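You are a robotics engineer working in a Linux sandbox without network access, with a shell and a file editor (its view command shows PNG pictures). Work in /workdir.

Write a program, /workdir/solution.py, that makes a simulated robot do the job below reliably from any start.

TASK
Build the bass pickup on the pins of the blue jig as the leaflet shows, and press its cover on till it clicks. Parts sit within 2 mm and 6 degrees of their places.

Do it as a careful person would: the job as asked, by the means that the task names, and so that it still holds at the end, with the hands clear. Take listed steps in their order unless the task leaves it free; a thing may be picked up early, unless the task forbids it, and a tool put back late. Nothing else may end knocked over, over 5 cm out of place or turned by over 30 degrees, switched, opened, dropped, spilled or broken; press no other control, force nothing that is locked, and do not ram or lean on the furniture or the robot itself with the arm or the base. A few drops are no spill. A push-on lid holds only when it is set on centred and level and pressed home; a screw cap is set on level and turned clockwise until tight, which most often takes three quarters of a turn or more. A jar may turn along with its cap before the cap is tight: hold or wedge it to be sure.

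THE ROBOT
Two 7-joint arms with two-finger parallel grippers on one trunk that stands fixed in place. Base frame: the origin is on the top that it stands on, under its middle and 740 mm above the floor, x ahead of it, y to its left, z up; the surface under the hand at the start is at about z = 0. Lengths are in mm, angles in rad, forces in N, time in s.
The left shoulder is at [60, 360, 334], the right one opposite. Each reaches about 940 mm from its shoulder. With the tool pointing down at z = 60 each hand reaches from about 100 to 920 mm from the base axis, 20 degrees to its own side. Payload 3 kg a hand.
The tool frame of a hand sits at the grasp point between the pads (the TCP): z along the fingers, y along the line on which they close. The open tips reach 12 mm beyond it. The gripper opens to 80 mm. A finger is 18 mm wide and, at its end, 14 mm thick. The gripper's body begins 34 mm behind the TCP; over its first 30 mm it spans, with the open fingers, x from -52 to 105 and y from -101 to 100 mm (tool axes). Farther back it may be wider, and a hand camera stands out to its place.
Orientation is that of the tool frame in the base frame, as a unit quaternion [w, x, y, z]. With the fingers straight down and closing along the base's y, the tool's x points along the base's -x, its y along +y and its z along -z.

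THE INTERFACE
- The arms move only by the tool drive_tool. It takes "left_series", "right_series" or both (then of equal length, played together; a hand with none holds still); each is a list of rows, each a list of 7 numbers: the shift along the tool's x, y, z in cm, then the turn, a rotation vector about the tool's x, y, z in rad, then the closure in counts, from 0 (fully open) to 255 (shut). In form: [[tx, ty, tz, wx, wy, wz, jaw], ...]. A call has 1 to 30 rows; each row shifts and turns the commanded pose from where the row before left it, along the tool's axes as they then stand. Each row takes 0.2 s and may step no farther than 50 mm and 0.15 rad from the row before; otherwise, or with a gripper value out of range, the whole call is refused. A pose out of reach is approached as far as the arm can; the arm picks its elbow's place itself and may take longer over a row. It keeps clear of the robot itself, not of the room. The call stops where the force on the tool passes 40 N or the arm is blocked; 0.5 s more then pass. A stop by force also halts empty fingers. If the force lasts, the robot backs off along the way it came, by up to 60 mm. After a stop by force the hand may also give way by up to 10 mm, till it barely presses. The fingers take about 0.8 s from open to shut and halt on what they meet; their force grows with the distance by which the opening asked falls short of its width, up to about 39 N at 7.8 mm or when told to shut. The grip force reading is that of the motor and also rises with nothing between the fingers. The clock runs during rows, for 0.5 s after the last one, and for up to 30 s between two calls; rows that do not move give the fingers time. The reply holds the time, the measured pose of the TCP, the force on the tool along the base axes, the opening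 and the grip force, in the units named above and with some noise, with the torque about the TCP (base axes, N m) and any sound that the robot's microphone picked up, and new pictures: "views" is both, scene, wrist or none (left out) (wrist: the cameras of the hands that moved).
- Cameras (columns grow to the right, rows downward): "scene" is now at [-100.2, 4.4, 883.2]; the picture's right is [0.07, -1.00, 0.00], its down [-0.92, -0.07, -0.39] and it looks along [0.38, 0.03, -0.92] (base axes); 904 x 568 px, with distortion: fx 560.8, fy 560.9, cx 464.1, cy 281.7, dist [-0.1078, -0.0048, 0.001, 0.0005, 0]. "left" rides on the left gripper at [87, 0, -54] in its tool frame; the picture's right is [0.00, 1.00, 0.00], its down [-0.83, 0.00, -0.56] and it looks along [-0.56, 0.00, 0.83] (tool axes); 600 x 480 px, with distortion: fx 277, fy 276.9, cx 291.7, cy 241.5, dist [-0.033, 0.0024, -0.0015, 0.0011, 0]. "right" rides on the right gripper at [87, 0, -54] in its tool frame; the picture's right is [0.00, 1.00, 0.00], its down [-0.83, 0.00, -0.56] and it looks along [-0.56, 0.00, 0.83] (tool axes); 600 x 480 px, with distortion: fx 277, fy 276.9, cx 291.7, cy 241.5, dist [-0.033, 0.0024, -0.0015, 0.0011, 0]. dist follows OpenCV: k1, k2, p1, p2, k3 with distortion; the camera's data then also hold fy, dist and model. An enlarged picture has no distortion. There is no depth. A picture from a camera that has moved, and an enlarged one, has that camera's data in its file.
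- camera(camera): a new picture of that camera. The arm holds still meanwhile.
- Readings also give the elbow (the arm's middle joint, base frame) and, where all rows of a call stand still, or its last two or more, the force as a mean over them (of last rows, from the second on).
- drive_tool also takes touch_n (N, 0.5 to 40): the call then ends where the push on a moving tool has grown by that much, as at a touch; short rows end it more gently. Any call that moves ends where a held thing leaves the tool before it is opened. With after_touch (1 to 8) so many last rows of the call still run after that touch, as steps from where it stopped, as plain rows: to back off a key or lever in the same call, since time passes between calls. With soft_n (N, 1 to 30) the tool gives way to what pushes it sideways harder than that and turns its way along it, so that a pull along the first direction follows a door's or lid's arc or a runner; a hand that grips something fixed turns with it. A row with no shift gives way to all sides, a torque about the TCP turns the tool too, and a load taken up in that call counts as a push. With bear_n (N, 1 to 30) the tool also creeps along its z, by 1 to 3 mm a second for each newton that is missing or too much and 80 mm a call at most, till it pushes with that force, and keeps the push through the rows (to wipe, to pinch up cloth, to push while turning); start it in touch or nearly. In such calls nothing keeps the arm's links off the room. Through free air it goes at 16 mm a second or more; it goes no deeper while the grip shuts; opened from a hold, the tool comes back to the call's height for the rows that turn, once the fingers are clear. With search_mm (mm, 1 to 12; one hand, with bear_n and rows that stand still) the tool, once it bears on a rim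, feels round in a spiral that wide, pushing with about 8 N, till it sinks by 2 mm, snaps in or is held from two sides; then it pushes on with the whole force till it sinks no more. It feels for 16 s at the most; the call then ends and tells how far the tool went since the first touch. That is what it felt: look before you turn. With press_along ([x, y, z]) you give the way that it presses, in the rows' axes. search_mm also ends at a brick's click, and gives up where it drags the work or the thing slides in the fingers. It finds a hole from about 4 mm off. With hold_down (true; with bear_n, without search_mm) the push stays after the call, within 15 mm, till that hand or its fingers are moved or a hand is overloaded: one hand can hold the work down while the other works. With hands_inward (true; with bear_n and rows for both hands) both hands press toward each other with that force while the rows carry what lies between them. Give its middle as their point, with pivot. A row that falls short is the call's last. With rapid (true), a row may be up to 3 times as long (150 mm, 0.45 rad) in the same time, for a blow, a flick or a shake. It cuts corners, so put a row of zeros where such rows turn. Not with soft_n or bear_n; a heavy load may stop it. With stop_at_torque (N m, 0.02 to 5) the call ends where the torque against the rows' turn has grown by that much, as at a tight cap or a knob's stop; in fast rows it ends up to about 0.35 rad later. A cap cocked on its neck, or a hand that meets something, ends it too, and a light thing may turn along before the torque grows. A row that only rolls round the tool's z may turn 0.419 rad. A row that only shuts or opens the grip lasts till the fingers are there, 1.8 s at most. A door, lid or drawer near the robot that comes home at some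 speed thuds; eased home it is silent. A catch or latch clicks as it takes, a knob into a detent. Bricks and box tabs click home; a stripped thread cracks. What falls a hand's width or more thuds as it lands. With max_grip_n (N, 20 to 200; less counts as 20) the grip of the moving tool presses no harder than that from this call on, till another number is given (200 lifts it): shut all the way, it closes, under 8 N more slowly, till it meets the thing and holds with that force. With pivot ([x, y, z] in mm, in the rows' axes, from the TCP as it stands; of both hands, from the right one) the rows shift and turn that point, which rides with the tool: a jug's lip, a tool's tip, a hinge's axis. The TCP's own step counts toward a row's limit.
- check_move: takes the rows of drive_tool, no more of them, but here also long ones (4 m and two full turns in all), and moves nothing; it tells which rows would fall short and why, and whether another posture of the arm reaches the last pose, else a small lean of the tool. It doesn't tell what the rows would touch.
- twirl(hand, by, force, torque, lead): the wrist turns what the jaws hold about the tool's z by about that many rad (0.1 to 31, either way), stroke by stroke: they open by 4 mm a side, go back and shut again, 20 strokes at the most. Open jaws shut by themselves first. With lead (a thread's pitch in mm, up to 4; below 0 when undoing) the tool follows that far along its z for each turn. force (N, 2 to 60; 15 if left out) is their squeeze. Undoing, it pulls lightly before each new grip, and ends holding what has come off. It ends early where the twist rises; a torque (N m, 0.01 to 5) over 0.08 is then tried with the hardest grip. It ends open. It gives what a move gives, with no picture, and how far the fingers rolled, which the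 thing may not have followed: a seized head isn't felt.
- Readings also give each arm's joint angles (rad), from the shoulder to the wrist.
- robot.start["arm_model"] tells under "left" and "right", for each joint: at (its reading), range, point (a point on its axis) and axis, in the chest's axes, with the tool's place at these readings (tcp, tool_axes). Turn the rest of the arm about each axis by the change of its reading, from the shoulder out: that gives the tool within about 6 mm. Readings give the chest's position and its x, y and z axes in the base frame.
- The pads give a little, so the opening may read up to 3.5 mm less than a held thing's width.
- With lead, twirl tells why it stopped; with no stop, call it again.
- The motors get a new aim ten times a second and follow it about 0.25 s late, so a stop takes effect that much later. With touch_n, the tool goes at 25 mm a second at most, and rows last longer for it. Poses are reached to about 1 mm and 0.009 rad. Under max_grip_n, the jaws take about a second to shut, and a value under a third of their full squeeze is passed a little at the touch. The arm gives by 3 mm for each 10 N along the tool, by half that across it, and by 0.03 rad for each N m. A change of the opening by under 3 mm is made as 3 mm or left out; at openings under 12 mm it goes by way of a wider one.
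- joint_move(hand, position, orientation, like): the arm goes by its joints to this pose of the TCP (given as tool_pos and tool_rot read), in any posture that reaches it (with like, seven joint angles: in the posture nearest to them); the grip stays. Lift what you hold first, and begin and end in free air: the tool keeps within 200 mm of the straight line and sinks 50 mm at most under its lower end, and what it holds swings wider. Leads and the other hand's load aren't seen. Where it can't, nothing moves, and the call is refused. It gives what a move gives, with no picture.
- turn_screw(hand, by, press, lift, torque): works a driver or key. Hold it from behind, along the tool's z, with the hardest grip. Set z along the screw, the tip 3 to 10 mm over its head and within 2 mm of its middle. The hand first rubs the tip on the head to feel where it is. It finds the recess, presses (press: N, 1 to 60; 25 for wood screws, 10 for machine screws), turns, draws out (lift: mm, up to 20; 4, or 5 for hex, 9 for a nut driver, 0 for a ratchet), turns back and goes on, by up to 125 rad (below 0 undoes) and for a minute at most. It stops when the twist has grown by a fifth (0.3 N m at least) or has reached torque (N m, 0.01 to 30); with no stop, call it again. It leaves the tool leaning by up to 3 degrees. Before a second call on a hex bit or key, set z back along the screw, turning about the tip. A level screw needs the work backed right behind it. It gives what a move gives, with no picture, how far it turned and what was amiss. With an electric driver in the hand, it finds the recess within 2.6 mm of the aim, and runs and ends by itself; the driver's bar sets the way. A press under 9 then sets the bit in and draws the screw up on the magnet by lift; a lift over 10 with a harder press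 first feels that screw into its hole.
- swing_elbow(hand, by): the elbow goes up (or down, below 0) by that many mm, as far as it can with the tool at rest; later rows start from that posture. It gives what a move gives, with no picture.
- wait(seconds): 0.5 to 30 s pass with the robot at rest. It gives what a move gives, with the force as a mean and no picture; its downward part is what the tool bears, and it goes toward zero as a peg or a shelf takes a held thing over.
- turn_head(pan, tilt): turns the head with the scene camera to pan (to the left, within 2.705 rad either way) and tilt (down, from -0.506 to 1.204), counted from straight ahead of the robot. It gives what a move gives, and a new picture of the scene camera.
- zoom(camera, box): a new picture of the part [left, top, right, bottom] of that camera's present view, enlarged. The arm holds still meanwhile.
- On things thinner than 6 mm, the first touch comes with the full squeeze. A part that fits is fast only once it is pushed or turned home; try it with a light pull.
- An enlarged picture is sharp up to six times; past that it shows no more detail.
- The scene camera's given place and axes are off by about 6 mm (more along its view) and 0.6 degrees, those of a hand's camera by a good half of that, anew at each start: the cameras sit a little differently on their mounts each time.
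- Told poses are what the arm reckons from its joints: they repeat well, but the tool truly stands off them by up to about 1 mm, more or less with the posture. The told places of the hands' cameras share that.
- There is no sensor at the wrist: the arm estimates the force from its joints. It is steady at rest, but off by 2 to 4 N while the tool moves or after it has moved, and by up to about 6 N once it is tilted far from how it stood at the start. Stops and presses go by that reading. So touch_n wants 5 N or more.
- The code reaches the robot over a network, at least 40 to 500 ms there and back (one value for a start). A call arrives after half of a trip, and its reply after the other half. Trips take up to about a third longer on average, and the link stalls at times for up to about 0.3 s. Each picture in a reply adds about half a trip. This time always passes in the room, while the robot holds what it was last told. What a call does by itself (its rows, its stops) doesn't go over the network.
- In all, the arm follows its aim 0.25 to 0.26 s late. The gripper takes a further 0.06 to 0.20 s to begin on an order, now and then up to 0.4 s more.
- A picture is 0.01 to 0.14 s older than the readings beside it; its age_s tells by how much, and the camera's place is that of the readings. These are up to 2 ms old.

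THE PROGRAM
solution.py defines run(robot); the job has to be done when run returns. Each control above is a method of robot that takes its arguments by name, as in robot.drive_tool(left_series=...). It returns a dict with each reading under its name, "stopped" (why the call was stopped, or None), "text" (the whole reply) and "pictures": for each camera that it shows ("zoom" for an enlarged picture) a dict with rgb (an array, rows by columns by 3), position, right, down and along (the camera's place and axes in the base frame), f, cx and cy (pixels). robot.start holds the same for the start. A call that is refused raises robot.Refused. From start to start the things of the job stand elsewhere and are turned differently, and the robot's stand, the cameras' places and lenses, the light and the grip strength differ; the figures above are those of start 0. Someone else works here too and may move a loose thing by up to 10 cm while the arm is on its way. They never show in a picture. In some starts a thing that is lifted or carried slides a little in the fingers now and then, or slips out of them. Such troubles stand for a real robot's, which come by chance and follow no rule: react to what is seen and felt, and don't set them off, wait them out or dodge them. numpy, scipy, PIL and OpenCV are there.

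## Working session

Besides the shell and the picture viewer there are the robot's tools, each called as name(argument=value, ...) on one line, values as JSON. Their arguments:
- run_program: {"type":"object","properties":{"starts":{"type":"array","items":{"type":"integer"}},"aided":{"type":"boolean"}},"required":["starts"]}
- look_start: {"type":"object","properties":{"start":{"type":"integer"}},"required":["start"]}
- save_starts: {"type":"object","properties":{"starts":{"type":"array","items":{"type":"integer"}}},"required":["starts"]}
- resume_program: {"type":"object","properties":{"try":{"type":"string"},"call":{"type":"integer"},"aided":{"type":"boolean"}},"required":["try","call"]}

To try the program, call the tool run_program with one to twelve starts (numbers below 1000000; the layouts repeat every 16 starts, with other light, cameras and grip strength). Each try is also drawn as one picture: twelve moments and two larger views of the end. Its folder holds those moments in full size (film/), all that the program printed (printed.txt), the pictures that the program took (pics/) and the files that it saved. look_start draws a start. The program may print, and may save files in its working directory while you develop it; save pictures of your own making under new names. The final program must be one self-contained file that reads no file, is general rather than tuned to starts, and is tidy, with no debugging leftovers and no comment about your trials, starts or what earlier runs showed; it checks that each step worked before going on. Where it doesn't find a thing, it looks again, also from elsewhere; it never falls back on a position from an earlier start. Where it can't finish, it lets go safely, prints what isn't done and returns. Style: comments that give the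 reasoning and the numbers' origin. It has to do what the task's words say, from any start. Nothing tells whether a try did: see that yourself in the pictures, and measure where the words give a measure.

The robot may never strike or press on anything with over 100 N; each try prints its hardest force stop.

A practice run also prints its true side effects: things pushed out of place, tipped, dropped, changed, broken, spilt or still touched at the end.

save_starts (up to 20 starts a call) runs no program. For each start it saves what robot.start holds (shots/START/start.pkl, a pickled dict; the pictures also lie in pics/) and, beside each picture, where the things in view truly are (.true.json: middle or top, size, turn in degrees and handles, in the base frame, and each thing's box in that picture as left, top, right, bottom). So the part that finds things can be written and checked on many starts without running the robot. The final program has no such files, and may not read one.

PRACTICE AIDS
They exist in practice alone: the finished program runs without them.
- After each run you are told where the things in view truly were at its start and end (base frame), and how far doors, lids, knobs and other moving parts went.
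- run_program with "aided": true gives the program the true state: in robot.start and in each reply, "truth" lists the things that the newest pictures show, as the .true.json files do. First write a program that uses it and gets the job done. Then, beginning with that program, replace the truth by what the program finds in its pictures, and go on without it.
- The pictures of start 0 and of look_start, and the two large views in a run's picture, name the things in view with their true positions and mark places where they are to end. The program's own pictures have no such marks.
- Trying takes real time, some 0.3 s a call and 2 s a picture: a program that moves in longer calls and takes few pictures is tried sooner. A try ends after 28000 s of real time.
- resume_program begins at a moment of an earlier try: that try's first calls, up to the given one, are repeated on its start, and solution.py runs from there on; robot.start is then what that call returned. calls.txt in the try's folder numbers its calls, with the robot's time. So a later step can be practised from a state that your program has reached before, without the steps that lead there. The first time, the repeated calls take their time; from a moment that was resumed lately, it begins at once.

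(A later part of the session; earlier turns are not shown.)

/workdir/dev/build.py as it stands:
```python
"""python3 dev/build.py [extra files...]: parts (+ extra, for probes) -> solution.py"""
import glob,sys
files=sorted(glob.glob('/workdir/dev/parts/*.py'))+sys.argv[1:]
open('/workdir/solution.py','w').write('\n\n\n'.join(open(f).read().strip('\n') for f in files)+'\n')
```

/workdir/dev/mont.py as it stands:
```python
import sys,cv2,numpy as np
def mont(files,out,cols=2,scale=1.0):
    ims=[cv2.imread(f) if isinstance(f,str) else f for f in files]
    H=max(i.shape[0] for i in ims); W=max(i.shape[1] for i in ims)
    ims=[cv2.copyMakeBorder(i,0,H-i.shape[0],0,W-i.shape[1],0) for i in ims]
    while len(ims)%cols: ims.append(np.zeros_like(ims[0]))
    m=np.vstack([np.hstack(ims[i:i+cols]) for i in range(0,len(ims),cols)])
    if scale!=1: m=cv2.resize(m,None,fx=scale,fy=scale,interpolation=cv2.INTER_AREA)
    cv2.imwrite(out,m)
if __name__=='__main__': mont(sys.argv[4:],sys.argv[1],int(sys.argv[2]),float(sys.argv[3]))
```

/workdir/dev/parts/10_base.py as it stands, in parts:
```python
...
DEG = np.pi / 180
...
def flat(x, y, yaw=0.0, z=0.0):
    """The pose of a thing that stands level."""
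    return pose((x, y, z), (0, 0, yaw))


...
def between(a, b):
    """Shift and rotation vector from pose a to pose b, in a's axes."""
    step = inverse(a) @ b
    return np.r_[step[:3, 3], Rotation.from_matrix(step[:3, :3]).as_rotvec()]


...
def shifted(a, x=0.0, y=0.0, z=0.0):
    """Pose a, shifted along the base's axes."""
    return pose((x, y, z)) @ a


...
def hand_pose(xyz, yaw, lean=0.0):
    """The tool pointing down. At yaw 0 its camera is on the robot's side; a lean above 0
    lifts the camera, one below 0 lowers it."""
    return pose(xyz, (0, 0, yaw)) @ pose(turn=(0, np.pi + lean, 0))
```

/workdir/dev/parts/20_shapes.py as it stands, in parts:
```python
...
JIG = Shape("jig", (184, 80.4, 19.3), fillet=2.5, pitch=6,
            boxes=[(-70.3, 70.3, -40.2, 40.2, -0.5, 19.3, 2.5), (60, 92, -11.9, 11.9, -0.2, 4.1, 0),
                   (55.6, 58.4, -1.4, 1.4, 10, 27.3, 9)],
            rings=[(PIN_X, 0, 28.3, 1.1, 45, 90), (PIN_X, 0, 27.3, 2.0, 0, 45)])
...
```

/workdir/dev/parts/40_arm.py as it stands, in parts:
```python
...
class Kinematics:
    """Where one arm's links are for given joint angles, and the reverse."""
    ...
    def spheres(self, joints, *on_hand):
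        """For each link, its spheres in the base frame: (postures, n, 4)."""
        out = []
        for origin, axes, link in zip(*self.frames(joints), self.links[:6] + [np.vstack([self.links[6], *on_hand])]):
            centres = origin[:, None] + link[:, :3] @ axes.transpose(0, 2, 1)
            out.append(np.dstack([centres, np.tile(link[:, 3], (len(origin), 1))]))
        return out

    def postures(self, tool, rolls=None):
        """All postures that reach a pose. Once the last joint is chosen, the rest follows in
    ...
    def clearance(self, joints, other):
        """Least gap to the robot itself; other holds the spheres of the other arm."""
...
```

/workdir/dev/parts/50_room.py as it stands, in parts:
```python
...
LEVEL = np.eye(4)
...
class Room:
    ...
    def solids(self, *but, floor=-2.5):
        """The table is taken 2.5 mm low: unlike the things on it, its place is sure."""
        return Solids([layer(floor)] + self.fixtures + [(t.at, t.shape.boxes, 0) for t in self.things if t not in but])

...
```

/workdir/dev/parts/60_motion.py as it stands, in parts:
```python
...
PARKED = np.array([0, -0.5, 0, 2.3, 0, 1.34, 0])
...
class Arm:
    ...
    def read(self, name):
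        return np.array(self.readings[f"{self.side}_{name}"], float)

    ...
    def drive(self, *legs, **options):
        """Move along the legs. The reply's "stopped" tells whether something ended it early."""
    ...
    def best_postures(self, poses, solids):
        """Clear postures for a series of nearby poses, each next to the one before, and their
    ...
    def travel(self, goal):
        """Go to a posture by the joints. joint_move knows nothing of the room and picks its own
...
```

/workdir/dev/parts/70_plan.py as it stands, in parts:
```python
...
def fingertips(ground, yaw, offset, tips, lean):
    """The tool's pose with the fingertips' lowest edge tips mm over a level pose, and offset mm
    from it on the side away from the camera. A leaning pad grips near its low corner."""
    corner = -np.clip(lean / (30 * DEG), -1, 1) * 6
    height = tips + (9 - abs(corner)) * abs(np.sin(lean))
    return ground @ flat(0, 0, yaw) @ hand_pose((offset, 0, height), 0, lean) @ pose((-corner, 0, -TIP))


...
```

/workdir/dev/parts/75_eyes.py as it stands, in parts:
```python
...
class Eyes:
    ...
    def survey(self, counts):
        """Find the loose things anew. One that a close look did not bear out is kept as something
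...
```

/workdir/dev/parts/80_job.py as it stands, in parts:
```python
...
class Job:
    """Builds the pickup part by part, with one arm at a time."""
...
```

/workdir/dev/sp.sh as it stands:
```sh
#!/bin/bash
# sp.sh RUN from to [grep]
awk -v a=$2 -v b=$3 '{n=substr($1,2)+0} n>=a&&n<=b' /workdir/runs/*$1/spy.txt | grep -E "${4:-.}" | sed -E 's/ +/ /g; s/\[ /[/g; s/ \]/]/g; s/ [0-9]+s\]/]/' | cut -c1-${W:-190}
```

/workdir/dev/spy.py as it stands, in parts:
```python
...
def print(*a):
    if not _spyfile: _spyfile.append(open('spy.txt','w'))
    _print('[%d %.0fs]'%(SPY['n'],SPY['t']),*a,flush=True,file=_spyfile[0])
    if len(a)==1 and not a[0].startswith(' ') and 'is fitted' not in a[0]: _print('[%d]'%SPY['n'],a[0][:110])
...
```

```bash
cd /workdir; grep -H "SLIP at" runs/032*/spy.txt | sed -E 's/runs\///; s/\/spy.txt//' | cut -c1-230; grep -H -B2 "slipped" runs/032*/spy.txt | sed -E 's/runs\///; s/\/spy.txt//; s/ +/ /g' | cut -c1-190; echo; W=260 dev/sp.sh 032_start64 350 412 "PLAN|REFUSED|check |fitting|stopped|took" | head -32
```

```text
032_start64:[313 434s]   SLIP at [352.7, -159.0, 68.9] [('steel pole piece', [354.0, -158.0, 12.0], -111.0, 0)]
032_start69:[129 163s]   SLIP at [384.8, -306.4, 55.9] [('ceramic bar magnet', [374.0, -296.0, 7.0], -134.0, 90)]
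032_start74:[391 582s]   SLIP at [193.8, -217.5, 73.1] [('steel pole piece', [163.0, -244.0, 5.0], 128.0, 90), ('pole block', [252.0, -192.0, 7.0], -90.0, 0)]
032_start64-[311 434s] drive_tool left stopped in row 5 (left hand): the held thing left the tool; the commanded pose is now the measured one F [-0.1, -0.1, 0.8] w 0.0
032_start64-[313 434s] SLIP at [352.7, -159.0, 68.9] [('steel pole piece', [354.0, -158.0, 12.0], -111.0, 0)]
032_start64:[313 434s] fitting the pole: the pole slipped out of the fingers
--
032_start69-[127 163s] drive_tool left stopped in row 5 (left hand): the held thing left the tool; the commanded pose is now the measured one F [1.7, 2.0, 0.7] w 0.0
032_start69-[129 163s] SLIP at [384.8, -306.4, 55.9] [('ceramic bar magnet', [374.0, -296.0, 7.0], -134.0, 90)]
032_start69:[129 163s] fitting the magnet: the magnet slipped out of the fingers
--
032_start74-[389 582s] joint_move left stopped (left hand): the held thing left the tool; the commanded pose is now the measured one F [2.2, -0.9, 0.9] w 0.0
032_start74-[391 582s] SLIP at [193.8, -217.5, 73.1] [('steel pole piece', [163.0, -244.0, 5.0], 128.0, 90), ('pole block', [252.0, -192.0, 7.0], -90.0, 0)]
032_start74:[391 582s] fitting the pole: the pole slipped out of the fingers

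[352] PLAN pole [426. -274.] seat left lean -0 yaw -69 open 17.4 cost 0.2 to [328. -18.] q [1.05 0.9 0. 1.38 -0. 0.86 -0.16] 1.0s
[356] took pole w 8.2 hold [-0.32 0.17 28.76 -179.9 0.25 110.68]
[371] PLAN pole [76. -245.] carry right lean 55 yaw 60 open 17.4 cost 5.5 to [244. -40.] q [1.29 0.17 -0.06 2.91 0.19 1.02 0.] 1.4s
[375] REFUSED joint_move it found no way there; nothing moved right [0.62 -0.17 0. 2.61 0.1 1.18 -0.] [1.29 0.17 -0.06 2.91 0.19 1.02 0.]
[376] check right hand would fall short: row 6 (row 6: the arm would meet the robot's body; short by 6.0 mm and 0.017 rad; no clear posture reaches the last pose from here; it does with the tool turned by [-0.07,
[376] REFUSED joint_move it found no way there; nothing moved right [0.62 -0.17 0. 2.61 0.1 1.18 -0.] [1.29 0.17 -0.06 2.91 0.19 1.02 0.]
[377] check right hand would fall short: row 6 (row 6: the arm would meet the robot's body; short by 6.0 mm and 0.017 rad; no clear posture reaches the last pose from here; it does with the tool turned by [-0.07,
[378] REFUSED joint_move it found no way there; nothing moved right [0.7 -0.24 -0.09 2.58 0.07 1.28 0.02] [1.29 0.17 -0.06 2.91 0.19 1.02 0.]
[379] check right hand would fall short: row 6 (row 6: the arm would meet the robot's body; short by 6.0 mm and 0.017 rad; no clear posture reaches the last pose from here; it does with the tool turned by [-0.07,
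[380] REFUSED joint_move it found no way there; nothing moved right [0.69 -0.3 -0.08 2.54 0.07 1.38 0.03] [1.29 0.17 -0.06 2.91 0.19 1.02 0.]
[381] check right hand would fall short: row 6 (row 6: the arm would meet the robot's body; short by 5.0 mm and 0.017 rad; no clear posture reaches the last pose from here; it does with the tool turned by [-0.07,
[382] REFUSED joint_move it found no way there; nothing moved right [0.62 -0.35 -0.01 2.48 0.09 1.49 0.02] [1.29 0.17 -0.06 2.91 0.19 1.02 0.]
[383] check right hand would fall short: row 6 (row 6: the arm would meet the robot's body; short by 5.0 mm and 0.017 rad; no clear posture reaches the last pose from here; it does with the tool turned by [-0.07,
[384] REFUSED joint_move it found no way there; nothing moved right [1.3 -0.27 -0.1 2.95 0.11 1.41 0.1] [1.29 0.17 -0.06 2.91 0.19 1.02 0.]
[385] check right hand would fall short: row 1, 2, 3, 4, 5, 6 (row 1: the arm would meet the robot's body; short by 6.0 mm and 0.0 rad; no clear posture reaches the last pose from here; it does with the tool turn
[386] REFUSED joint_move it found no way there; nothing moved right [1.18 -0.4 0.02 2.94 0.13 1.56 0.08] [1.29 0.17 -0.06 2.91 0.19 1.02 0.]
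[387] check right hand would fall short: row 6 (row 6: the arm would meet the robot's body; short by 21.0 mm and 0.017 rad; no clear posture reaches the last pose from here; it does with the tool turned by [-0.07
[387] fitting the pole: the robot finds no way there
[395] PLAN pole [351. -157.] seat left lean -0 yaw -68 open 17.4 cost 0.9 to [328. 1.] q [1.06 0.55 0. 2.05 0. 0.55 -0.13] 1.2s
[400] PLAN pole [353. -158.] seat left lean -0 yaw -68 open 17.4 cost 0.3 to [328. 1.] q [1.06 0.55 0. 2.04 -0. 0.55 -0.13] 1.1s
[404] took pole w 8.2 hold [0.28 0.35 28.84 -179.96 -0.05 112.02]
```

```bash
cd /workdir; W=200 dev/sp.sh 032_start70 0 560 "FIND|PLAN.*(carry|drag)|fitting|stopped|REFUSED" | sed -E 's/FIND \{[^}]*\}/FIND/' | tail -32; cat /tmp/s5a.txt | grep -B3 -A2 "<<" | cut -c1-250
```

```text
[17] FIND -> ji(349,-416|88) 0.7s
[30] FIND -> co(476,-200|95) ba(383,-267|89) co(243,-196|96) co(461,-435|98) sp(406,-605|92) sp(338,-564|89) po
[42] FIND -> bl(251,-593|99) ma(159,-474|98) po(216,-733|83) po(239,-434|87) po(149,-413|83) po(215,-697|74) 1.9s
[112] REFUSED joint_move it found no way there; nothing moved right [0.07 0.05 -0.47 2.66 0.73 -0.03 -1.35] [0.96 -0.15 -1.15 2.67 1.59 -0.28 -1.13]
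[114] REFUSED joint_move it found no way there; nothing moved right [0.37 -0.07 -0.56 2.64 1.74 -0.18 -1.25] [1.75 -0.36 -1.72 2.68 2.39 -0.54 -0.88]
[116] REFUSED joint_move it found no way there; nothing moved right [1.8 -0.31 -1.79 2.66 2.49 -0.51 -0.99] [1.82 0.15 -1.68 2.83 1.93 0.06 -0.23]
[131] PLAN magnet [159. -474.] carry right lean 51 yaw -1 open 21.2 cost 2.8 to [316. -64.] q [-0.41 0.19 -0.01 2.83 -0.38 1. -0.06] 0.8s
[137] PLAN magnet [157. -475.] carry right lean 51 yaw -1 open 21.2 cost 2.4 to [316. -64.] q [-0.4 0.19 -0.03 2.83 -0.38 0.99 -0.06] 1.0s
[241] REFUSED joint_move it found no way there; nothing moved left [1.22 1.15 0.01 0.85 -0.02 1.14 -0.34] [0.77 0.99 0.4 1.05 0.24 0.98 -0.4]
[254] PLAN pole [281. -398.] carry left lean -0 yaw 0 open 17.4 cost 4.4 to [316. 80.] q [0.91 1.37 0.88 0.82 -0.92 1.25 1.55] 4.6s
[267] PLAN pole [282. -398.] carry left lean -0 yaw 0 open 17.4 cost 3.5 to [316. 80.] q [0.91 1.35 0.86 0.83 -0.9 1.24 1.55] 4.4s
[280] drive_tool left stopped in row 13 (left hand): TOUCH's line, as far along as the tool got F [-0.8, -0.9, 0.2] w 8.0
[330] drive_tool right stopped in row 6 (right hand): TOUCH's line, as far along as the tool got F [2.3, 0.7, 2.3] w 8.0
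[403] PLAN pole [542. -668.] carry right lean -28 yaw 69 open 17.4 cost 2.1 to [316. -64.] q [-0.64 0.48 -0.04 1.99 0.62 0.93 -2.32] 3.0s
[407] PLAN pole [538. -664.] carry right lean -28 yaw 69 open 17.4 cost 1.5 to [316. -64.] q [-0.66 0.46 -0.02 2.02 0.61 0.91 -2.32] 3.0s
[533] fitting the pole: no grip fits the pole
[543] FIND -> co(476,-200|96) 1.3s
     <spacer [ 510. -105.]: DRAG z9 left lean -25 cost 2.5 to [ 440. -107.] tilt 0 0s> yaw -88 fix 22 near [(92, 'pole'), (104, 'magnet')] sR0.7 sL0.8 mR0.7 cR0.8 cL2.0 pR0.7 pL0.8 pL0.8 pL0.8 pL0.8 pL2.2 pR0.6 pL1.3 
     <cover [462. 162.]: DRAG z6 left lean -0 cost 1.1 to [437. 159.] tilt 0 1s> yaw -84 fix 36 near [(72, 'jig'), (96, 'baseplate')] cL0.7
2 10s bL1.7 sL0.8 sL0.8 mR0.9 cL0.8 cR1.0 pL0.7 pL0.7 pL1.0 pL0.9 pL1.6 pL2.9 pL0.9 
     <<no loose pole is in sight 0s>> cR0.9
3 14s bR1.4 sL0.8 sL0.8 mR0.9 cR1.0 cR0.9 pL0.9 pL0.7 pL0.9 pR0.8 
     <pole [126. -32.]: carry left lean -28 cost 2.1 to [326.  92.] tilt 0 2s> yaw -95 fix 348 near [(119, 'jig'), (131, 'baseplate')] pL0.9 
```

```bash
cd /workdir; W=130 dev/sp.sh 032_start64 410 670 "PLAN" | tail -12 | cut -c1-125; for r in 021_start0 023_start0 025_start0 028_start48 024_start32; do grep -E "PLAN pole \[ *(7[0-9]|8[0-3])\. +-24" runs/$r/spy.txt | tail -1 | cut -c1-150; done; for r in 023_start6 024_start38 026_start6 027_start6 028_start54; do grep -E "PLAN pole \[ *1(4[5-9]|5[0-3])\. +-41" runs/$r/spy.txt | tail -1| cut -c1-150; done; grep -rhoE "no clear posture.{0,160}|another posture.{0,160}|posture.{0,100}" runs/0[01]*/printed.txt | sed -E 's/-?[0-9]+\.[0-9]+/N/g' | sort | uniq -c | sort -rn | head -8; cat dev/p_self2.py | head -50
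```

```text
[418] PLAN pole [76. -245.] carry right lean 55 yaw 60 open 17.4 cost 8.0 to [244. -40.] q [1.29 0.17 -0.06 2.91 0.19 1.02 0.
[442] PLAN pole [76. -245.] carry right lean 55 yaw 60 open 17.4 cost 10.5 to [244. -40.] q [1.29 0.17 -0.06 2.91 0.19 1.02 0
[463] PLAN pole [76. -245.] carry right lean 55 yaw 60 open 17.4 cost 13.0 to [244. -40.] q [1.29 0.17 -0.06 2.91 0.19 1.02 0
[484] PLAN pole [76. -245.] carry right lean 55 yaw 60 open 17.4 cost 15.5 to [244. -40.] q [1.29 0.17 -0.06 2.91 0.19 1.02 0
[505] PLAN pole [76. -245.] carry right lean 55 yaw 60 open 17.4 cost 18.0 to [244. -40.] q [1.29 0.17 -0.06 2.91 0.19 1.02 0
[526] PLAN pole [76. -245.] carry right lean 55 yaw 60 open 17.4 cost 20.5 to [244. -40.] q [1.29 0.17 -0.06 2.91 0.19 1.02 0
[547] PLAN pole [76. -245.] carry right lean 55 yaw 60 open 17.4 cost 23.0 to [244. -40.] q [1.29 0.17 -0.06 2.91 0.19 1.02 0
[568] PLAN pole [76. -245.] carry right lean 55 yaw 60 open 17.4 cost 25.5 to [244. -40.] q [1.29 0.17 -0.06 2.91 0.19 1.02 0
[589] PLAN pole [76. -245.] carry right lean 55 yaw 60 open 17.4 cost 28.0 to [244. -40.] q [1.29 0.17 -0.06 2.91 0.19 1.02 0
[610] PLAN pole [76. -245.] carry right lean 55 yaw 60 open 17.4 cost 30.5 to [244. -40.] q [1.29 0.17 -0.06 2.91 0.19 1.02 0
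[631] PLAN pole [76. -245.] carry right lean 55 yaw 60 open 17.4 cost 33.0 to [244. -40.] q [1.29 0.17 -0.06 2.91 0.19 1.02 0
[652] PLAN pole [76. -245.] carry right lean 55 yaw 60 open 17.4 cost 35.5 to [244. -40.] q [1.29 0.17 -0.06 2.91 0.19 1.02 0
[363 533s]  PLAN pole [  77. -247.]  carry right lean 60 yaw 66 open 17.4 cost 17.6 to [244. -40.] q [1.05 0.21 0.2  2.87 0.06 1.11 0.05] 1.2s
[425 608s]  PLAN pole [  77. -248.]  carry right lean 60 yaw 66 open 17.4 cost 17.6 to [244. -40.] q [1.04 0.21 0.2  2.87 0.06 1.11 0.05] 1.7s
[539 971s]  PLAN pole [ 150. -413.]  carry right lean 60 yaw -22 open 17.4 cost 11.9 to [316. -64.] q [-0.33  0.2  -0.11  2.89 -0.03  1.1  -0.03] 1.7s
[581 971s]  PLAN pole [ 148. -413.]  carry right lean 60 yaw -22 open 17.4 cost 11.9 to [316. -64.] q [-0.33  0.19 -0.11  2.89 -0.03  1.1  -0.03] 1.9s
[529 874s]  PLAN pole [ 149. -414.]  carry right lean 60 yaw -31 open 17.4 cost 5.7 to [316. -64.] q [-0.54  0.19  0.    2.89  0.    1.11  0.  ] 1.5s
     13 no clear posture reaches the last pose from here)
      8 no clear posture reaches the last pose from here; it does with the tool turned by [N, N, N] rad about the base axes)
      3 another posture of the arm reaches the last pose)
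      1 no clear posture reaches the last pose from here; it does with the tool turned by [N, N, N] rad about the base axe
def run(robot):
    import pickle,re
    job=Job(robot); R,L=job.arms
    job.room.fixtures = [(LEVEL, np.array([[(450, -900, 0), (900, 900, 270)]]), 0)]
    for a in job.arms:
        a.drive((shifted(a.aim, z=max(0, 350 - a.aim[2, 3])), 40)); a.travel(PARKED)
    out=[]; rng=np.random.default_rng(1)
    def rows(at,ps,jaw):
        o=[]
        for p in ps:
            d=between(at,p); o.append([*(d[:3]/10).tolist(),*d[3:].tolist(),jaw]); at=p
        return o
    def go(arm,Ts):
        for T in Ts:
            f=arm.best_postures([T],job.room.solids())
            if f:
                try: arm.other.travel(PARKED); arm.travel(f[0][0]); return True
                except Setback: pass
        print('no',T[:3,3]); return False
    c=np.array((60,-360.))
    def probe(arm,ang,yaw,lean,z,jaw):
        u=np.array([np.cos(ang*DEG),np.sin(ang*DEG)]); T=lambda d:hand_pose((*(c+u*d),z),yaw*DEG,lean*DEG)
        ds=np.arange(260,70,-2.); balls=np.array([np.c_[apply(T(d),LINKS[6][:,:3]),LINKS[6][:,3]] for d in ds])
        d0=ds[np.argmax(gaps(balls,BASES)<35)]+40
        ps=[T(d) for d in d0-2.5*np.arange(29)]
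        t=robot.check_move(**{arm.side+'_series':rows(arm.aim,[T(d0+25)]+ps,jaw)})['text']
        out.append((arm.side,ps,arm.width,jaw,t,arm.joints))
    for arm,ang,y0,l0 in ((R,50,50,50),(R,0,0,50),(R,-40,-40,50),(L,60,60,45),(L,60,-120,-15),(L,45,-60,0),(L,45,135,0)):
        u=np.array([np.cos(ang*DEG),np.sin(ang*DEG)])
        if not go(arm,[hand_pose((*(c+u*d),120),y0*DEG,l0*DEG) for d in (190,210,240,270)]): continue
        ways=[(ang+rng.uniform(-25,32),y0+rng.uniform(-60,60),rng.uniform(38,68) if l0>0 else rng.uniform(-35,20),rng.choice([20,30,70,130])) for _ in range(36)]
        arm.set_opening(80)
        for w in ways: probe(arm,*w,0)
        arm.set_opening(15)
        for w in ways[:8]: probe(arm,*w,207)
    pickle.dump(out,open('out.pkl','wb'))grep: runs/021_start0/spy.txt: No such file or directory
grep: runs/025_start0/spy.txt: No such file or directory
grep: runs/026_start6/spy.txt: No such file or directory
grep: runs/027_start6/spy.txt: No such file or directory
```

```bash
cd /workdir; cat > dev/p_near.py <<'E'
def run(robot):
    import pickle,re
    job=Job(robot); R,L=job.arms
    job.room.fixtures = [(LEVEL, np.array([[(450, -900, 0), (900, 900, 270)]]), 0)]
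    for a in job.arms:
        a.drive((shifted(a.aim, z=max(0, 350 - a.aim[2, 3])), 40)); a.travel(PARKED)
    out=[]
    def rows(at,ps,jaw):
        o=[]
        for p in ps:
            d=between(at,p); o.append([*(d[:3]/10).tolist(),*d[3:].tolist(),jaw]); at=p
        return o
    c=np.array((60,-360.))
    for ang in (81,45,0,-31,-60):
        u=np.array([np.cos(ang*DEG),np.sin(ang*DEG)])
        for d in (190,210,240,270):
            f=R.best_postures([hand_pose((*(c+u*d),120),min(ang,60)*DEG,55*DEG)],job.room.solids())
            if f:
                R.travel(f[0][0]); break
        for dy,(lean,tips),up in itertools.product((-30,-15,0,15),((50,8),(55,8),(60,12),(65,15)),(0,40,80)):
            ds=150-2.5*np.arange(28)
            ps=[shifted(fingertips(flat(*(c+u*d)),(ang+dy)*DEG,0,tips,lean*DEG),z=up) for d in np.r_[175,ds]]
            t=robot.check_move(right_series=rows(R.aim,ps,0))['text']
            out.append((ang,dy,lean,tips,up,ps,t,R.joints))
    pickle.dump(out,open('out.pkl','wb'))
E
python3 dev/build.py dev/p_near.py
```

```text
(no output)
```

run_program(starts=[14], aided=true)

```text
start 14: the program crashed; ended at 103 s after 157 calls; force stops 0; side effects: none; picture: runs/033_start14/film.png
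truly, at the start (base frame, mm): brass baseplate middle [215.0, 154.0, 7.0], turned 29.0 degrees; ceramic bar magnet middle [130.0, -179.0, 4.0], turned -67.0 degrees; maple spacer middle [367.0, -225.0, 4.0], turned -103.0 degrees; wound coil middle [337.0, 187.0, 7.0], turned -109.0 degrees; maple spacer middle [438.0, -194.0, 4.0], turned -107.0 degrees; wound coil middle [228.0, -10.0, 7.0], turned 74.0 degrees; steel pole piece middle [86.0, -112.0, 12.0], turned -3.0 degrees; steel pole piece middle [499.0, -83.0, 12.0], turned 36.0 degrees; steel pole piece middle [410.0, -57.0, 12.0], turned 105.0 degrees; steel pole piece middle [416.0, -288.0, 12.0], turned 134.0 degrees; steel pole piece middle [469.0, -83.0, 12.0], turned -140.0 degrees; steel pole piece middle [486.0, -182.0, 12.0], turned 109.0 degrees; steel pole piece middle [186.0, -193.0, 12.0], turned -81.0 degrees; steel pole piece middle [314.0, -190.0, 12.0], turned 23.0 degrees; cream pickup cover middle [438.0, 205.0, 12.0], turned -116.0 degrees; bass pickup leaflet middle [627.0, -7.0, 133.0], turned -90.0 degrees
truly, at the end (base frame, mm): brass baseplate middle [215.0, 154.0, 7.0], turned 29.0 degrees; ceramic bar magnet middle [130.0, -179.0, 4.0], turned -67.0 degrees; maple spacer middle [367.0, -225.0, 4.0], turned -103.0 degrees; wound coil middle [337.0, 187.0, 7.0], turned -109.0 degrees; maple spacer middle [438.0, -194.0, 4.0], turned -107.0 degrees; wound coil middle [228.0, -10.0, 7.0], turned 74.0 degrees; steel pole piece middle [86.0, -112.0, 12.0], turned -3.0 degrees; steel pole piece middle [499.0, -83.0, 12.0], turned 36.0 degrees; steel pole piece middle [410.0, -57.0, 12.0], turned 105.0 degrees; steel pole piece middle [416.0, -288.0, 12.0], turned 134.0 degrees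; steel pole piece middle [469.0, -83.0, 12.0], turned -140.0 degrees; steel pole piece middle [486.0, -182.0, 12.0], turned 109.0 degrees; steel pole piece middle [186.0, -193.0, 12.0], turned -81.0 degrees; steel pole piece middle [314.0, -190.0, 12.0], turned 23.0 degrees; cream pickup cover middle [438.0, 205.0, 12.0], turned -116.0 degrees; pole block middle [252.0, -192.0, 7.0], turned -90.0 degrees
Traceback (most recent call last):
  File "solution.py", line 1779, in run
    R.travel(f[0][0]); break
    ~~~~~~~~^^^^^^^^^
  File "solution.py", line 1000, in travel
    if not all(map(self.stride, pieces)):
           ~~~^^^^^^^^^^^^^^^^^^^^^^^^^^
  File "solution.py", line 1023, in stride
    raise Setback(f"the arm was stopped on its way: {reply['stopped']}")
<run_path>.Setback: the arm was stopped on its way: stopped (right hand): the arm was blocked (hand on something outside); the commanded pose is now the measured one
```

```bash
cd /workdir; python3 - <<'E'
s=open('dev/p_near.py').read()
s=s.replace("    out=[]\n","    job.eyes.survey({JIG:1})\n    out=[]\n").replace("    pickle.dump(out,open('out.pkl','wb'))","        pickle.dump(out,open('out.pkl','wb'))").replace("(81,45,0,-31,-60)","(81,45,0,-31)")
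open('dev/p_near.py','w').write(s)
E
python3 dev/build.py dev/p_near.py
```

```text
(no output)
```

run_program(starts=[6], aided=true)

```text
start 6: the program ran to its end; ended at 89 s after 213 calls; force stops 0; side effects: none; picture: runs/034_start6/film.png
truly, at the start (base frame, mm): brass baseplate middle [384.0, -269.0, 7.0], turned 97.0 degrees; ceramic bar magnet middle [159.0, -475.0, 4.0], turned 180.0 degrees; maple spacer middle [338.0, -562.0, 4.0], turned -81.0 degrees; wound coil middle [246.0, -198.0, 7.0], turned 74.0 degrees; maple spacer middle [405.0, -602.0, 4.0], turned -120.0 degrees; wound coil middle [460.0, -435.0, 7.0], turned -6.0 degrees; steel pole piece middle [217.0, -733.0, 12.0], turned 131.0 degrees; steel pole piece middle [462.0, -392.0, 12.0], turned -20.0 degrees; steel pole piece middle [491.0, -522.0, 12.0], turned -156.0 degrees; steel pole piece middle [216.0, -697.0, 12.0], turned 124.0 degrees; steel pole piece middle [149.0, -413.0, 12.0], turned -144.0 degrees; steel pole piece middle [539.0, -664.0, 12.0], turned 141.0 degrees; steel pole piece middle [282.0, -398.0, 12.0], turned -158.0 degrees; steel pole piece middle [239.0, -434.0, 12.0], turned -170.0 degrees; cream pickup cover middle [476.0, -203.0, 12.0], turned -91.0 degrees; ukulele neck leaflet middle [627.0, 48.0, 133.0], turned -90.0 degrees
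truly, at the end (base frame, mm): brass baseplate middle [384.0, -269.0, 7.0], turned 97.0 degrees; ceramic bar magnet middle [159.0, -475.0, 4.0], turned 180.0 degrees; maple spacer middle [338.0, -562.0, 4.0], turned -81.0 degrees; wound coil middle [246.0, -198.0, 7.0], turned 74.0 degrees; maple spacer middle [405.0, -602.0, 4.0], turned -120.0 degrees; wound coil middle [460.0, -435.0, 7.0], turned -6.0 degrees; steel pole piece middle [462.0, -392.0, 12.0], turned -20.0 degrees; steel pole piece middle [491.0, -522.0, 12.0], turned -156.0 degrees; steel pole piece middle [149.0, -413.0, 12.0], turned -144.0 degrees; steel pole piece middle [539.0, -664.0, 12.0], turned 141.0 degrees; steel pole piece middle [282.0, -398.0, 12.0], turned -158.0 degrees; steel pole piece middle [239.0, -434.0, 12.0], turned -170.0 degrees; cream pickup cover middle [476.0, -203.0, 12.0], turned -91.0 degrees; pole block middle [252.0, -592.0, 7.0], turned -90.0 degrees; bass pickup leaflet middle [625.0, -403.0, 133.0], turned -88.0 degrees; polish spray middle [575.0, 428.0, 51.0], turned -90.0 degrees
```

```bash
cd /workdir; cat dev/load.py | head -20; cat > dev/a_near.py <<'E'
exec(open('/workdir/dev/load.py').read())
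import re
out=pickle.load(open('/workdir/runs/034_start6/out.pkl','rb'))
st=pickle.load(open('/workdir/shots/6/start.pkl','rb'))
K=Kinematics('right',st); KL=Kinematics('left',st); other=np.hstack(KL.spheres(PARKED))[0]
res={}
for ang,dy,lean,tips,up,ps,t,q in out:
    m=re.search(r'fall short: row (\d+)',t)
    k=int(m.group(1))-1 if m else len(ps)
    ds=np.r_[175,150-2.5*np.arange(28)]
    last=max(k-1,0)
    J=K.postures(ps[last]); g=K.clearance(J,other).max() if len(J) else -99
    why=re.search(r'\(row \d+: ([^;]*)',t); why=why.group(1) if why else ''
    res[ang,dy,lean,up]=(ds[last] if k else 999,g,why[-12:])
for ang in (81,45,0,-31):
  for dy in (-30,-15,0,15):
    print(ang,dy,' | '.join(' '.join('%3.0f(%2.0f)'%res[ang,dy,lean,up][:2] for up in (0,40,80)) for lean in (50,55,60,65)))
print({v[2] for v in res.values()})
E
OMP_NUM_THREADS=1 python3 dev/a_near.py
```

```text
"""exec the parts into one namespace for offline work"""
import glob, numpy as np, cv2, pickle, sys, time
np.set_printoptions(precision=2,suppress=True,linewidth=200)
for _f in sorted(glob.glob('/workdir/dev/parts/*.py')):
    exec(compile(open(_f).read(),_f,'exec'),globals())
sys.path.insert(0,'/workdir/dev')
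from mont import mont
def draw(view,items,im=None):
    im=view.rgb[:,:,::-1].copy() if im is None else im
    for shape,at,hiders,col in items:
        p,_=view.edges(shape,at,hiders)
        for u in view.pixels(apply(at,p)): cv2.circle(im,tuple(int(round(v*16)) for v in u),20,col,-1,cv2.LINE_AA,4)
    return im
def p6(a): return np.r_[a[:3,3],Rotation.from_matrix(a[:3,:3]).as_euler('xyz',degrees=True)]
81 -30 125(17) 130(22) 130(23) | 115( 9) 128(21) 128(22) | 118(13) 128(22) 128(23) | 122(18) 128(22) 128(24)
81 -15 122(18) 115(11)  82(-20) | 112(18) 115(21)  82(-11) | 105(12) 115(26)  82(-0) | 110(18) 112(24) 112(26)
81 0 120(10) 105( 1) 105( 2) | 110( 1) 102( 8) 102( 9) | 100(-7) 102(11) 102(20) | 100(-6) 102(13) 102(30)
81 15 122(-2) 112( 3) 112( 9) | 112(-11) 112( 4) 112(14) | 102(-20) 110( 5) 110( 8) | 999(-34) 110(-3) 110(-0)
45 -30 125(17) 130(22) 130(23) | 115( 9) 128(21) 128(22) | 115(11) 128(22) 128(23) | 120(16) 125(20) 125(22)
45 -15 122(18) 115(11) 115(12) | 115(21) 115(21) 115(22) | 102(15) 112(24) 112(25) | 108(20) 112(24) 112(26)
45 0 122(18) 105( 1)  82(-21) | 110(16) 102( 9)  82(-10) | 102(19) 102(19)  82( 0) | 100(27) 102(29) 102(30)
45 15 122(18) 115(11) 115(12) | 115(21) 115(21) 115(22) | 102(15) 115(26) 115(27) | 108(20) 112(24) 112(26)
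0 -30 122(15) 122(16) 122(17) | 112( 7) 122(16) 122(17) | 110( 6) 120(16) 120(17) | 115(12) 120(16) 120(18)
0 -15 120(16) 110( 6) 110( 7) | 110(16) 110(16) 110(17) | 100(13) 108(20) 108(21) | 102(16) 108(20) 108(22)
0 0 118(13) 102(-1)  82(-21) | 108(14) 102( 9)  82(-10) |  98(14) 102(19)  82( 0) | 100(27) 102(29) 102(30)
0 15 120(16) 115(11) 115(12) | 112(18) 115(21) 115(22) | 102(15) 112(24) 112(25) | 108(20) 112(24) 112(26)
-31 -30 118(11) 118(11) 118(12) | 108( 3) 118(12) 118(13) | 105( 2) 115(11) 115(12) | 110( 7) 115(11) 115(14)
-31 -15 115(11) 105( 1) 105( 2) | 105(11) 105(11) 105(12) |  95( 9) 102(15) 102(16) |  98(12) 102(16) 102(18)
-31 0 115(11) 100(-4) 102(-1) | 102( 9)  98( 4)  82(-10) |  95(12) 100(17)  82( 0) |  98(24)  98(25)  98(25)
-31 15 118(13) 112( 9) 112( 9) | 108(13) 112(19) 112(19) | 100(13) 110(22) 110(23) | 105(18) 108(20) 108(22)
{'', 'he shoulder)', "robot's body"}
```

```bash
cd /workdir; OMP_NUM_THREADS=1 python3 - <<'E'
exec(open('/workdir/dev/load.py').read())
import re
out=pickle.load(open('/workdir/runs/034_start6/out.pkl','rb'))
cases=[]
for ang,dy,lean,tips,up,ps,t,q in out:
    m=re.search(r'fall short: row (\d+)',t); k=int(m.group(1))-1 if m else len(ps)
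    if ang in(81,-31) and up<80 and lean>50 and 3<k<len(ps)-2 and dy>-30:
        cases.append((ang,dy,lean,tips,up,float(np.r_[175,150-2.5*np.arange(28)][k-1])))
open('dev/p_far.py','w').write('CASES=%r\n'%cases+'''
def run(robot):
    job=Job(robot); R,L=job.arms
    job.room.fixtures = [(LEVEL, np.array([[(450, -900, 0), (900, 900, 270)]]), 0)]
    for a in job.arms:
        a.drive((shifted(a.aim, z=max(0, 350 - a.aim[2, 3])), 40)); a.travel(PARKED)
    c=np.array((60,-360.))
    for start in (None,hand_pose((330,-20,120),1.5)):
        if start is not None: R.travel(R.best_postures([start],job.room.solids())[0][0])
        line=''
        for ang,dy,lean,tips,up,lim in CASES:
            u=np.array([np.cos(ang*DEG),np.sin(ang*DEG)])
            for d in (lim+2,lim-5):
                T=shifted(fingertips(flat(*(c+u*d)),(ang+dy)*DEG,0,tips,lean*DEG),z=up)
                t=robot.check_move(right_series=R.rows([(T,np.inf)]))['text']
                line+='o' if 'fall short' not in t else 'a' if 'another posture' in t else 'X' if 'no clear posture' in t else '?'
            line+=' '
        print(line)
''')
print(len(cases),[c[:3]+c[4:5] for c in cases][::6])
E
python3 dev/build.py dev/p_far.py; python3 -c "
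import pickle;print(pickle.load(open('/workdir/shots/6/start.pkl','rb'))['arm_model']['right']['range'])"
```

```text
35 [(81, -15, 55, 0), (81, 0, 55, 0), (81, 15, 55, 0), (-31, -15, 55, 40), (-31, 0, 55, 40), (-31, 15, 55, 40)]
[[-2.86234, 2.86234], [-1.72788, 1.72788], [-2.86234, 2.86234], [0.10472, 3.03687], [-2.86234, 2.86234], [-0.57596, 3.12414], [-3.64774, 2.07694]]
```

run_program(starts=[2], aided=true)

```text
start 2: the program ran to its end; ended at 29 s after 150 calls; force stops 0; side effects: none; picture: runs/035_start2/film.png
truly, at the start (base frame, mm): brass baseplate middle [147.0, -77.0, 7.0], turned 10.0 degrees; ceramic bar magnet middle [360.0, 67.0, 4.0], turned 49.0 degrees; maple spacer middle [285.0, -265.0, 4.0], turned -107.0 degrees; wound coil middle [240.0, 155.0, 7.0], turned 82.0 degrees; maple spacer middle [346.0, -268.0, 4.0], turned -92.0 degrees; wound coil middle [357.0, -149.0, 7.0], turned -11.0 degrees; steel pole piece middle [221.0, 53.0, 12.0], turned 110.0 degrees; steel pole piece middle [353.0, -69.0, 12.0], turned 177.0 degrees; steel pole piece middle [109.0, -176.0, 12.0], turned -151.0 degrees; steel pole piece middle [219.0, -144.0, 12.0], turned -16.0 degrees; steel pole piece middle [420.0, -31.0, 12.0], turned -65.0 degrees; steel pole piece middle [384.0, -27.0, 12.0], turned 145.0 degrees; steel pole piece middle [400.0, -305.0, 12.0], turned -56.0 degrees; cream pickup cover middle [158.0, 166.0, 12.0], turned -110.0 degrees; bass pickup leaflet middle [547.0, -80.0, 133.0], turned -90.0 degrees; ukulele neck leaflet middle [577.0, 398.0, 133.0], turned -90.0 degrees
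truly, at the end (base frame, mm): brass baseplate middle [147.0, -77.0, 7.0], turned 10.0 degrees; ceramic bar magnet middle [360.0, 67.0, 4.0], turned 49.0 degrees; maple spacer middle [285.0, -265.0, 4.0], turned -107.0 degrees; wound coil middle [240.0, 155.0, 7.0], turned 82.0 degrees; maple spacer middle [346.0, -268.0, 4.0], turned -92.0 degrees; wound coil middle [357.0, -149.0, 7.0], turned -11.0 degrees; steel pole piece middle [221.0, 53.0, 12.0], turned 110.0 degrees; steel pole piece middle [353.0, -69.0, 12.0], turned 177.0 degrees; steel pole piece middle [109.0, -176.0, 12.0], turned -151.0 degrees; steel pole piece middle [219.0, -144.0, 12.0], turned -16.0 degrees; steel pole piece middle [420.0, -31.0, 12.0], turned -65.0 degrees; steel pole piece middle [384.0, -27.0, 12.0], turned 145.0 degrees; steel pole piece middle [400.0, -305.0, 12.0], turned -56.0 degrees; cream pickup cover middle [158.0, 166.0, 12.0], turned -110.0 degrees; bass pickup leaflet middle [547.0, -80.0, 133.0], turned -90.0 degrees; pole block middle [202.0, -242.0, 7.0], turned -90.0 degrees
aX XX aX oX aX XX aX XX aX XX aX aX aX aX aX aX aX XX oX XX XX XX oX XX XX oX oX oX oX oX oX aX oX oX oX 
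oX oX oX oX oX oX oX XX oX oX oX oX oX oX oX oX oX XX aX XX XX XX aX XX XX aX aX aX aX aX oX aX oX aX XX
```

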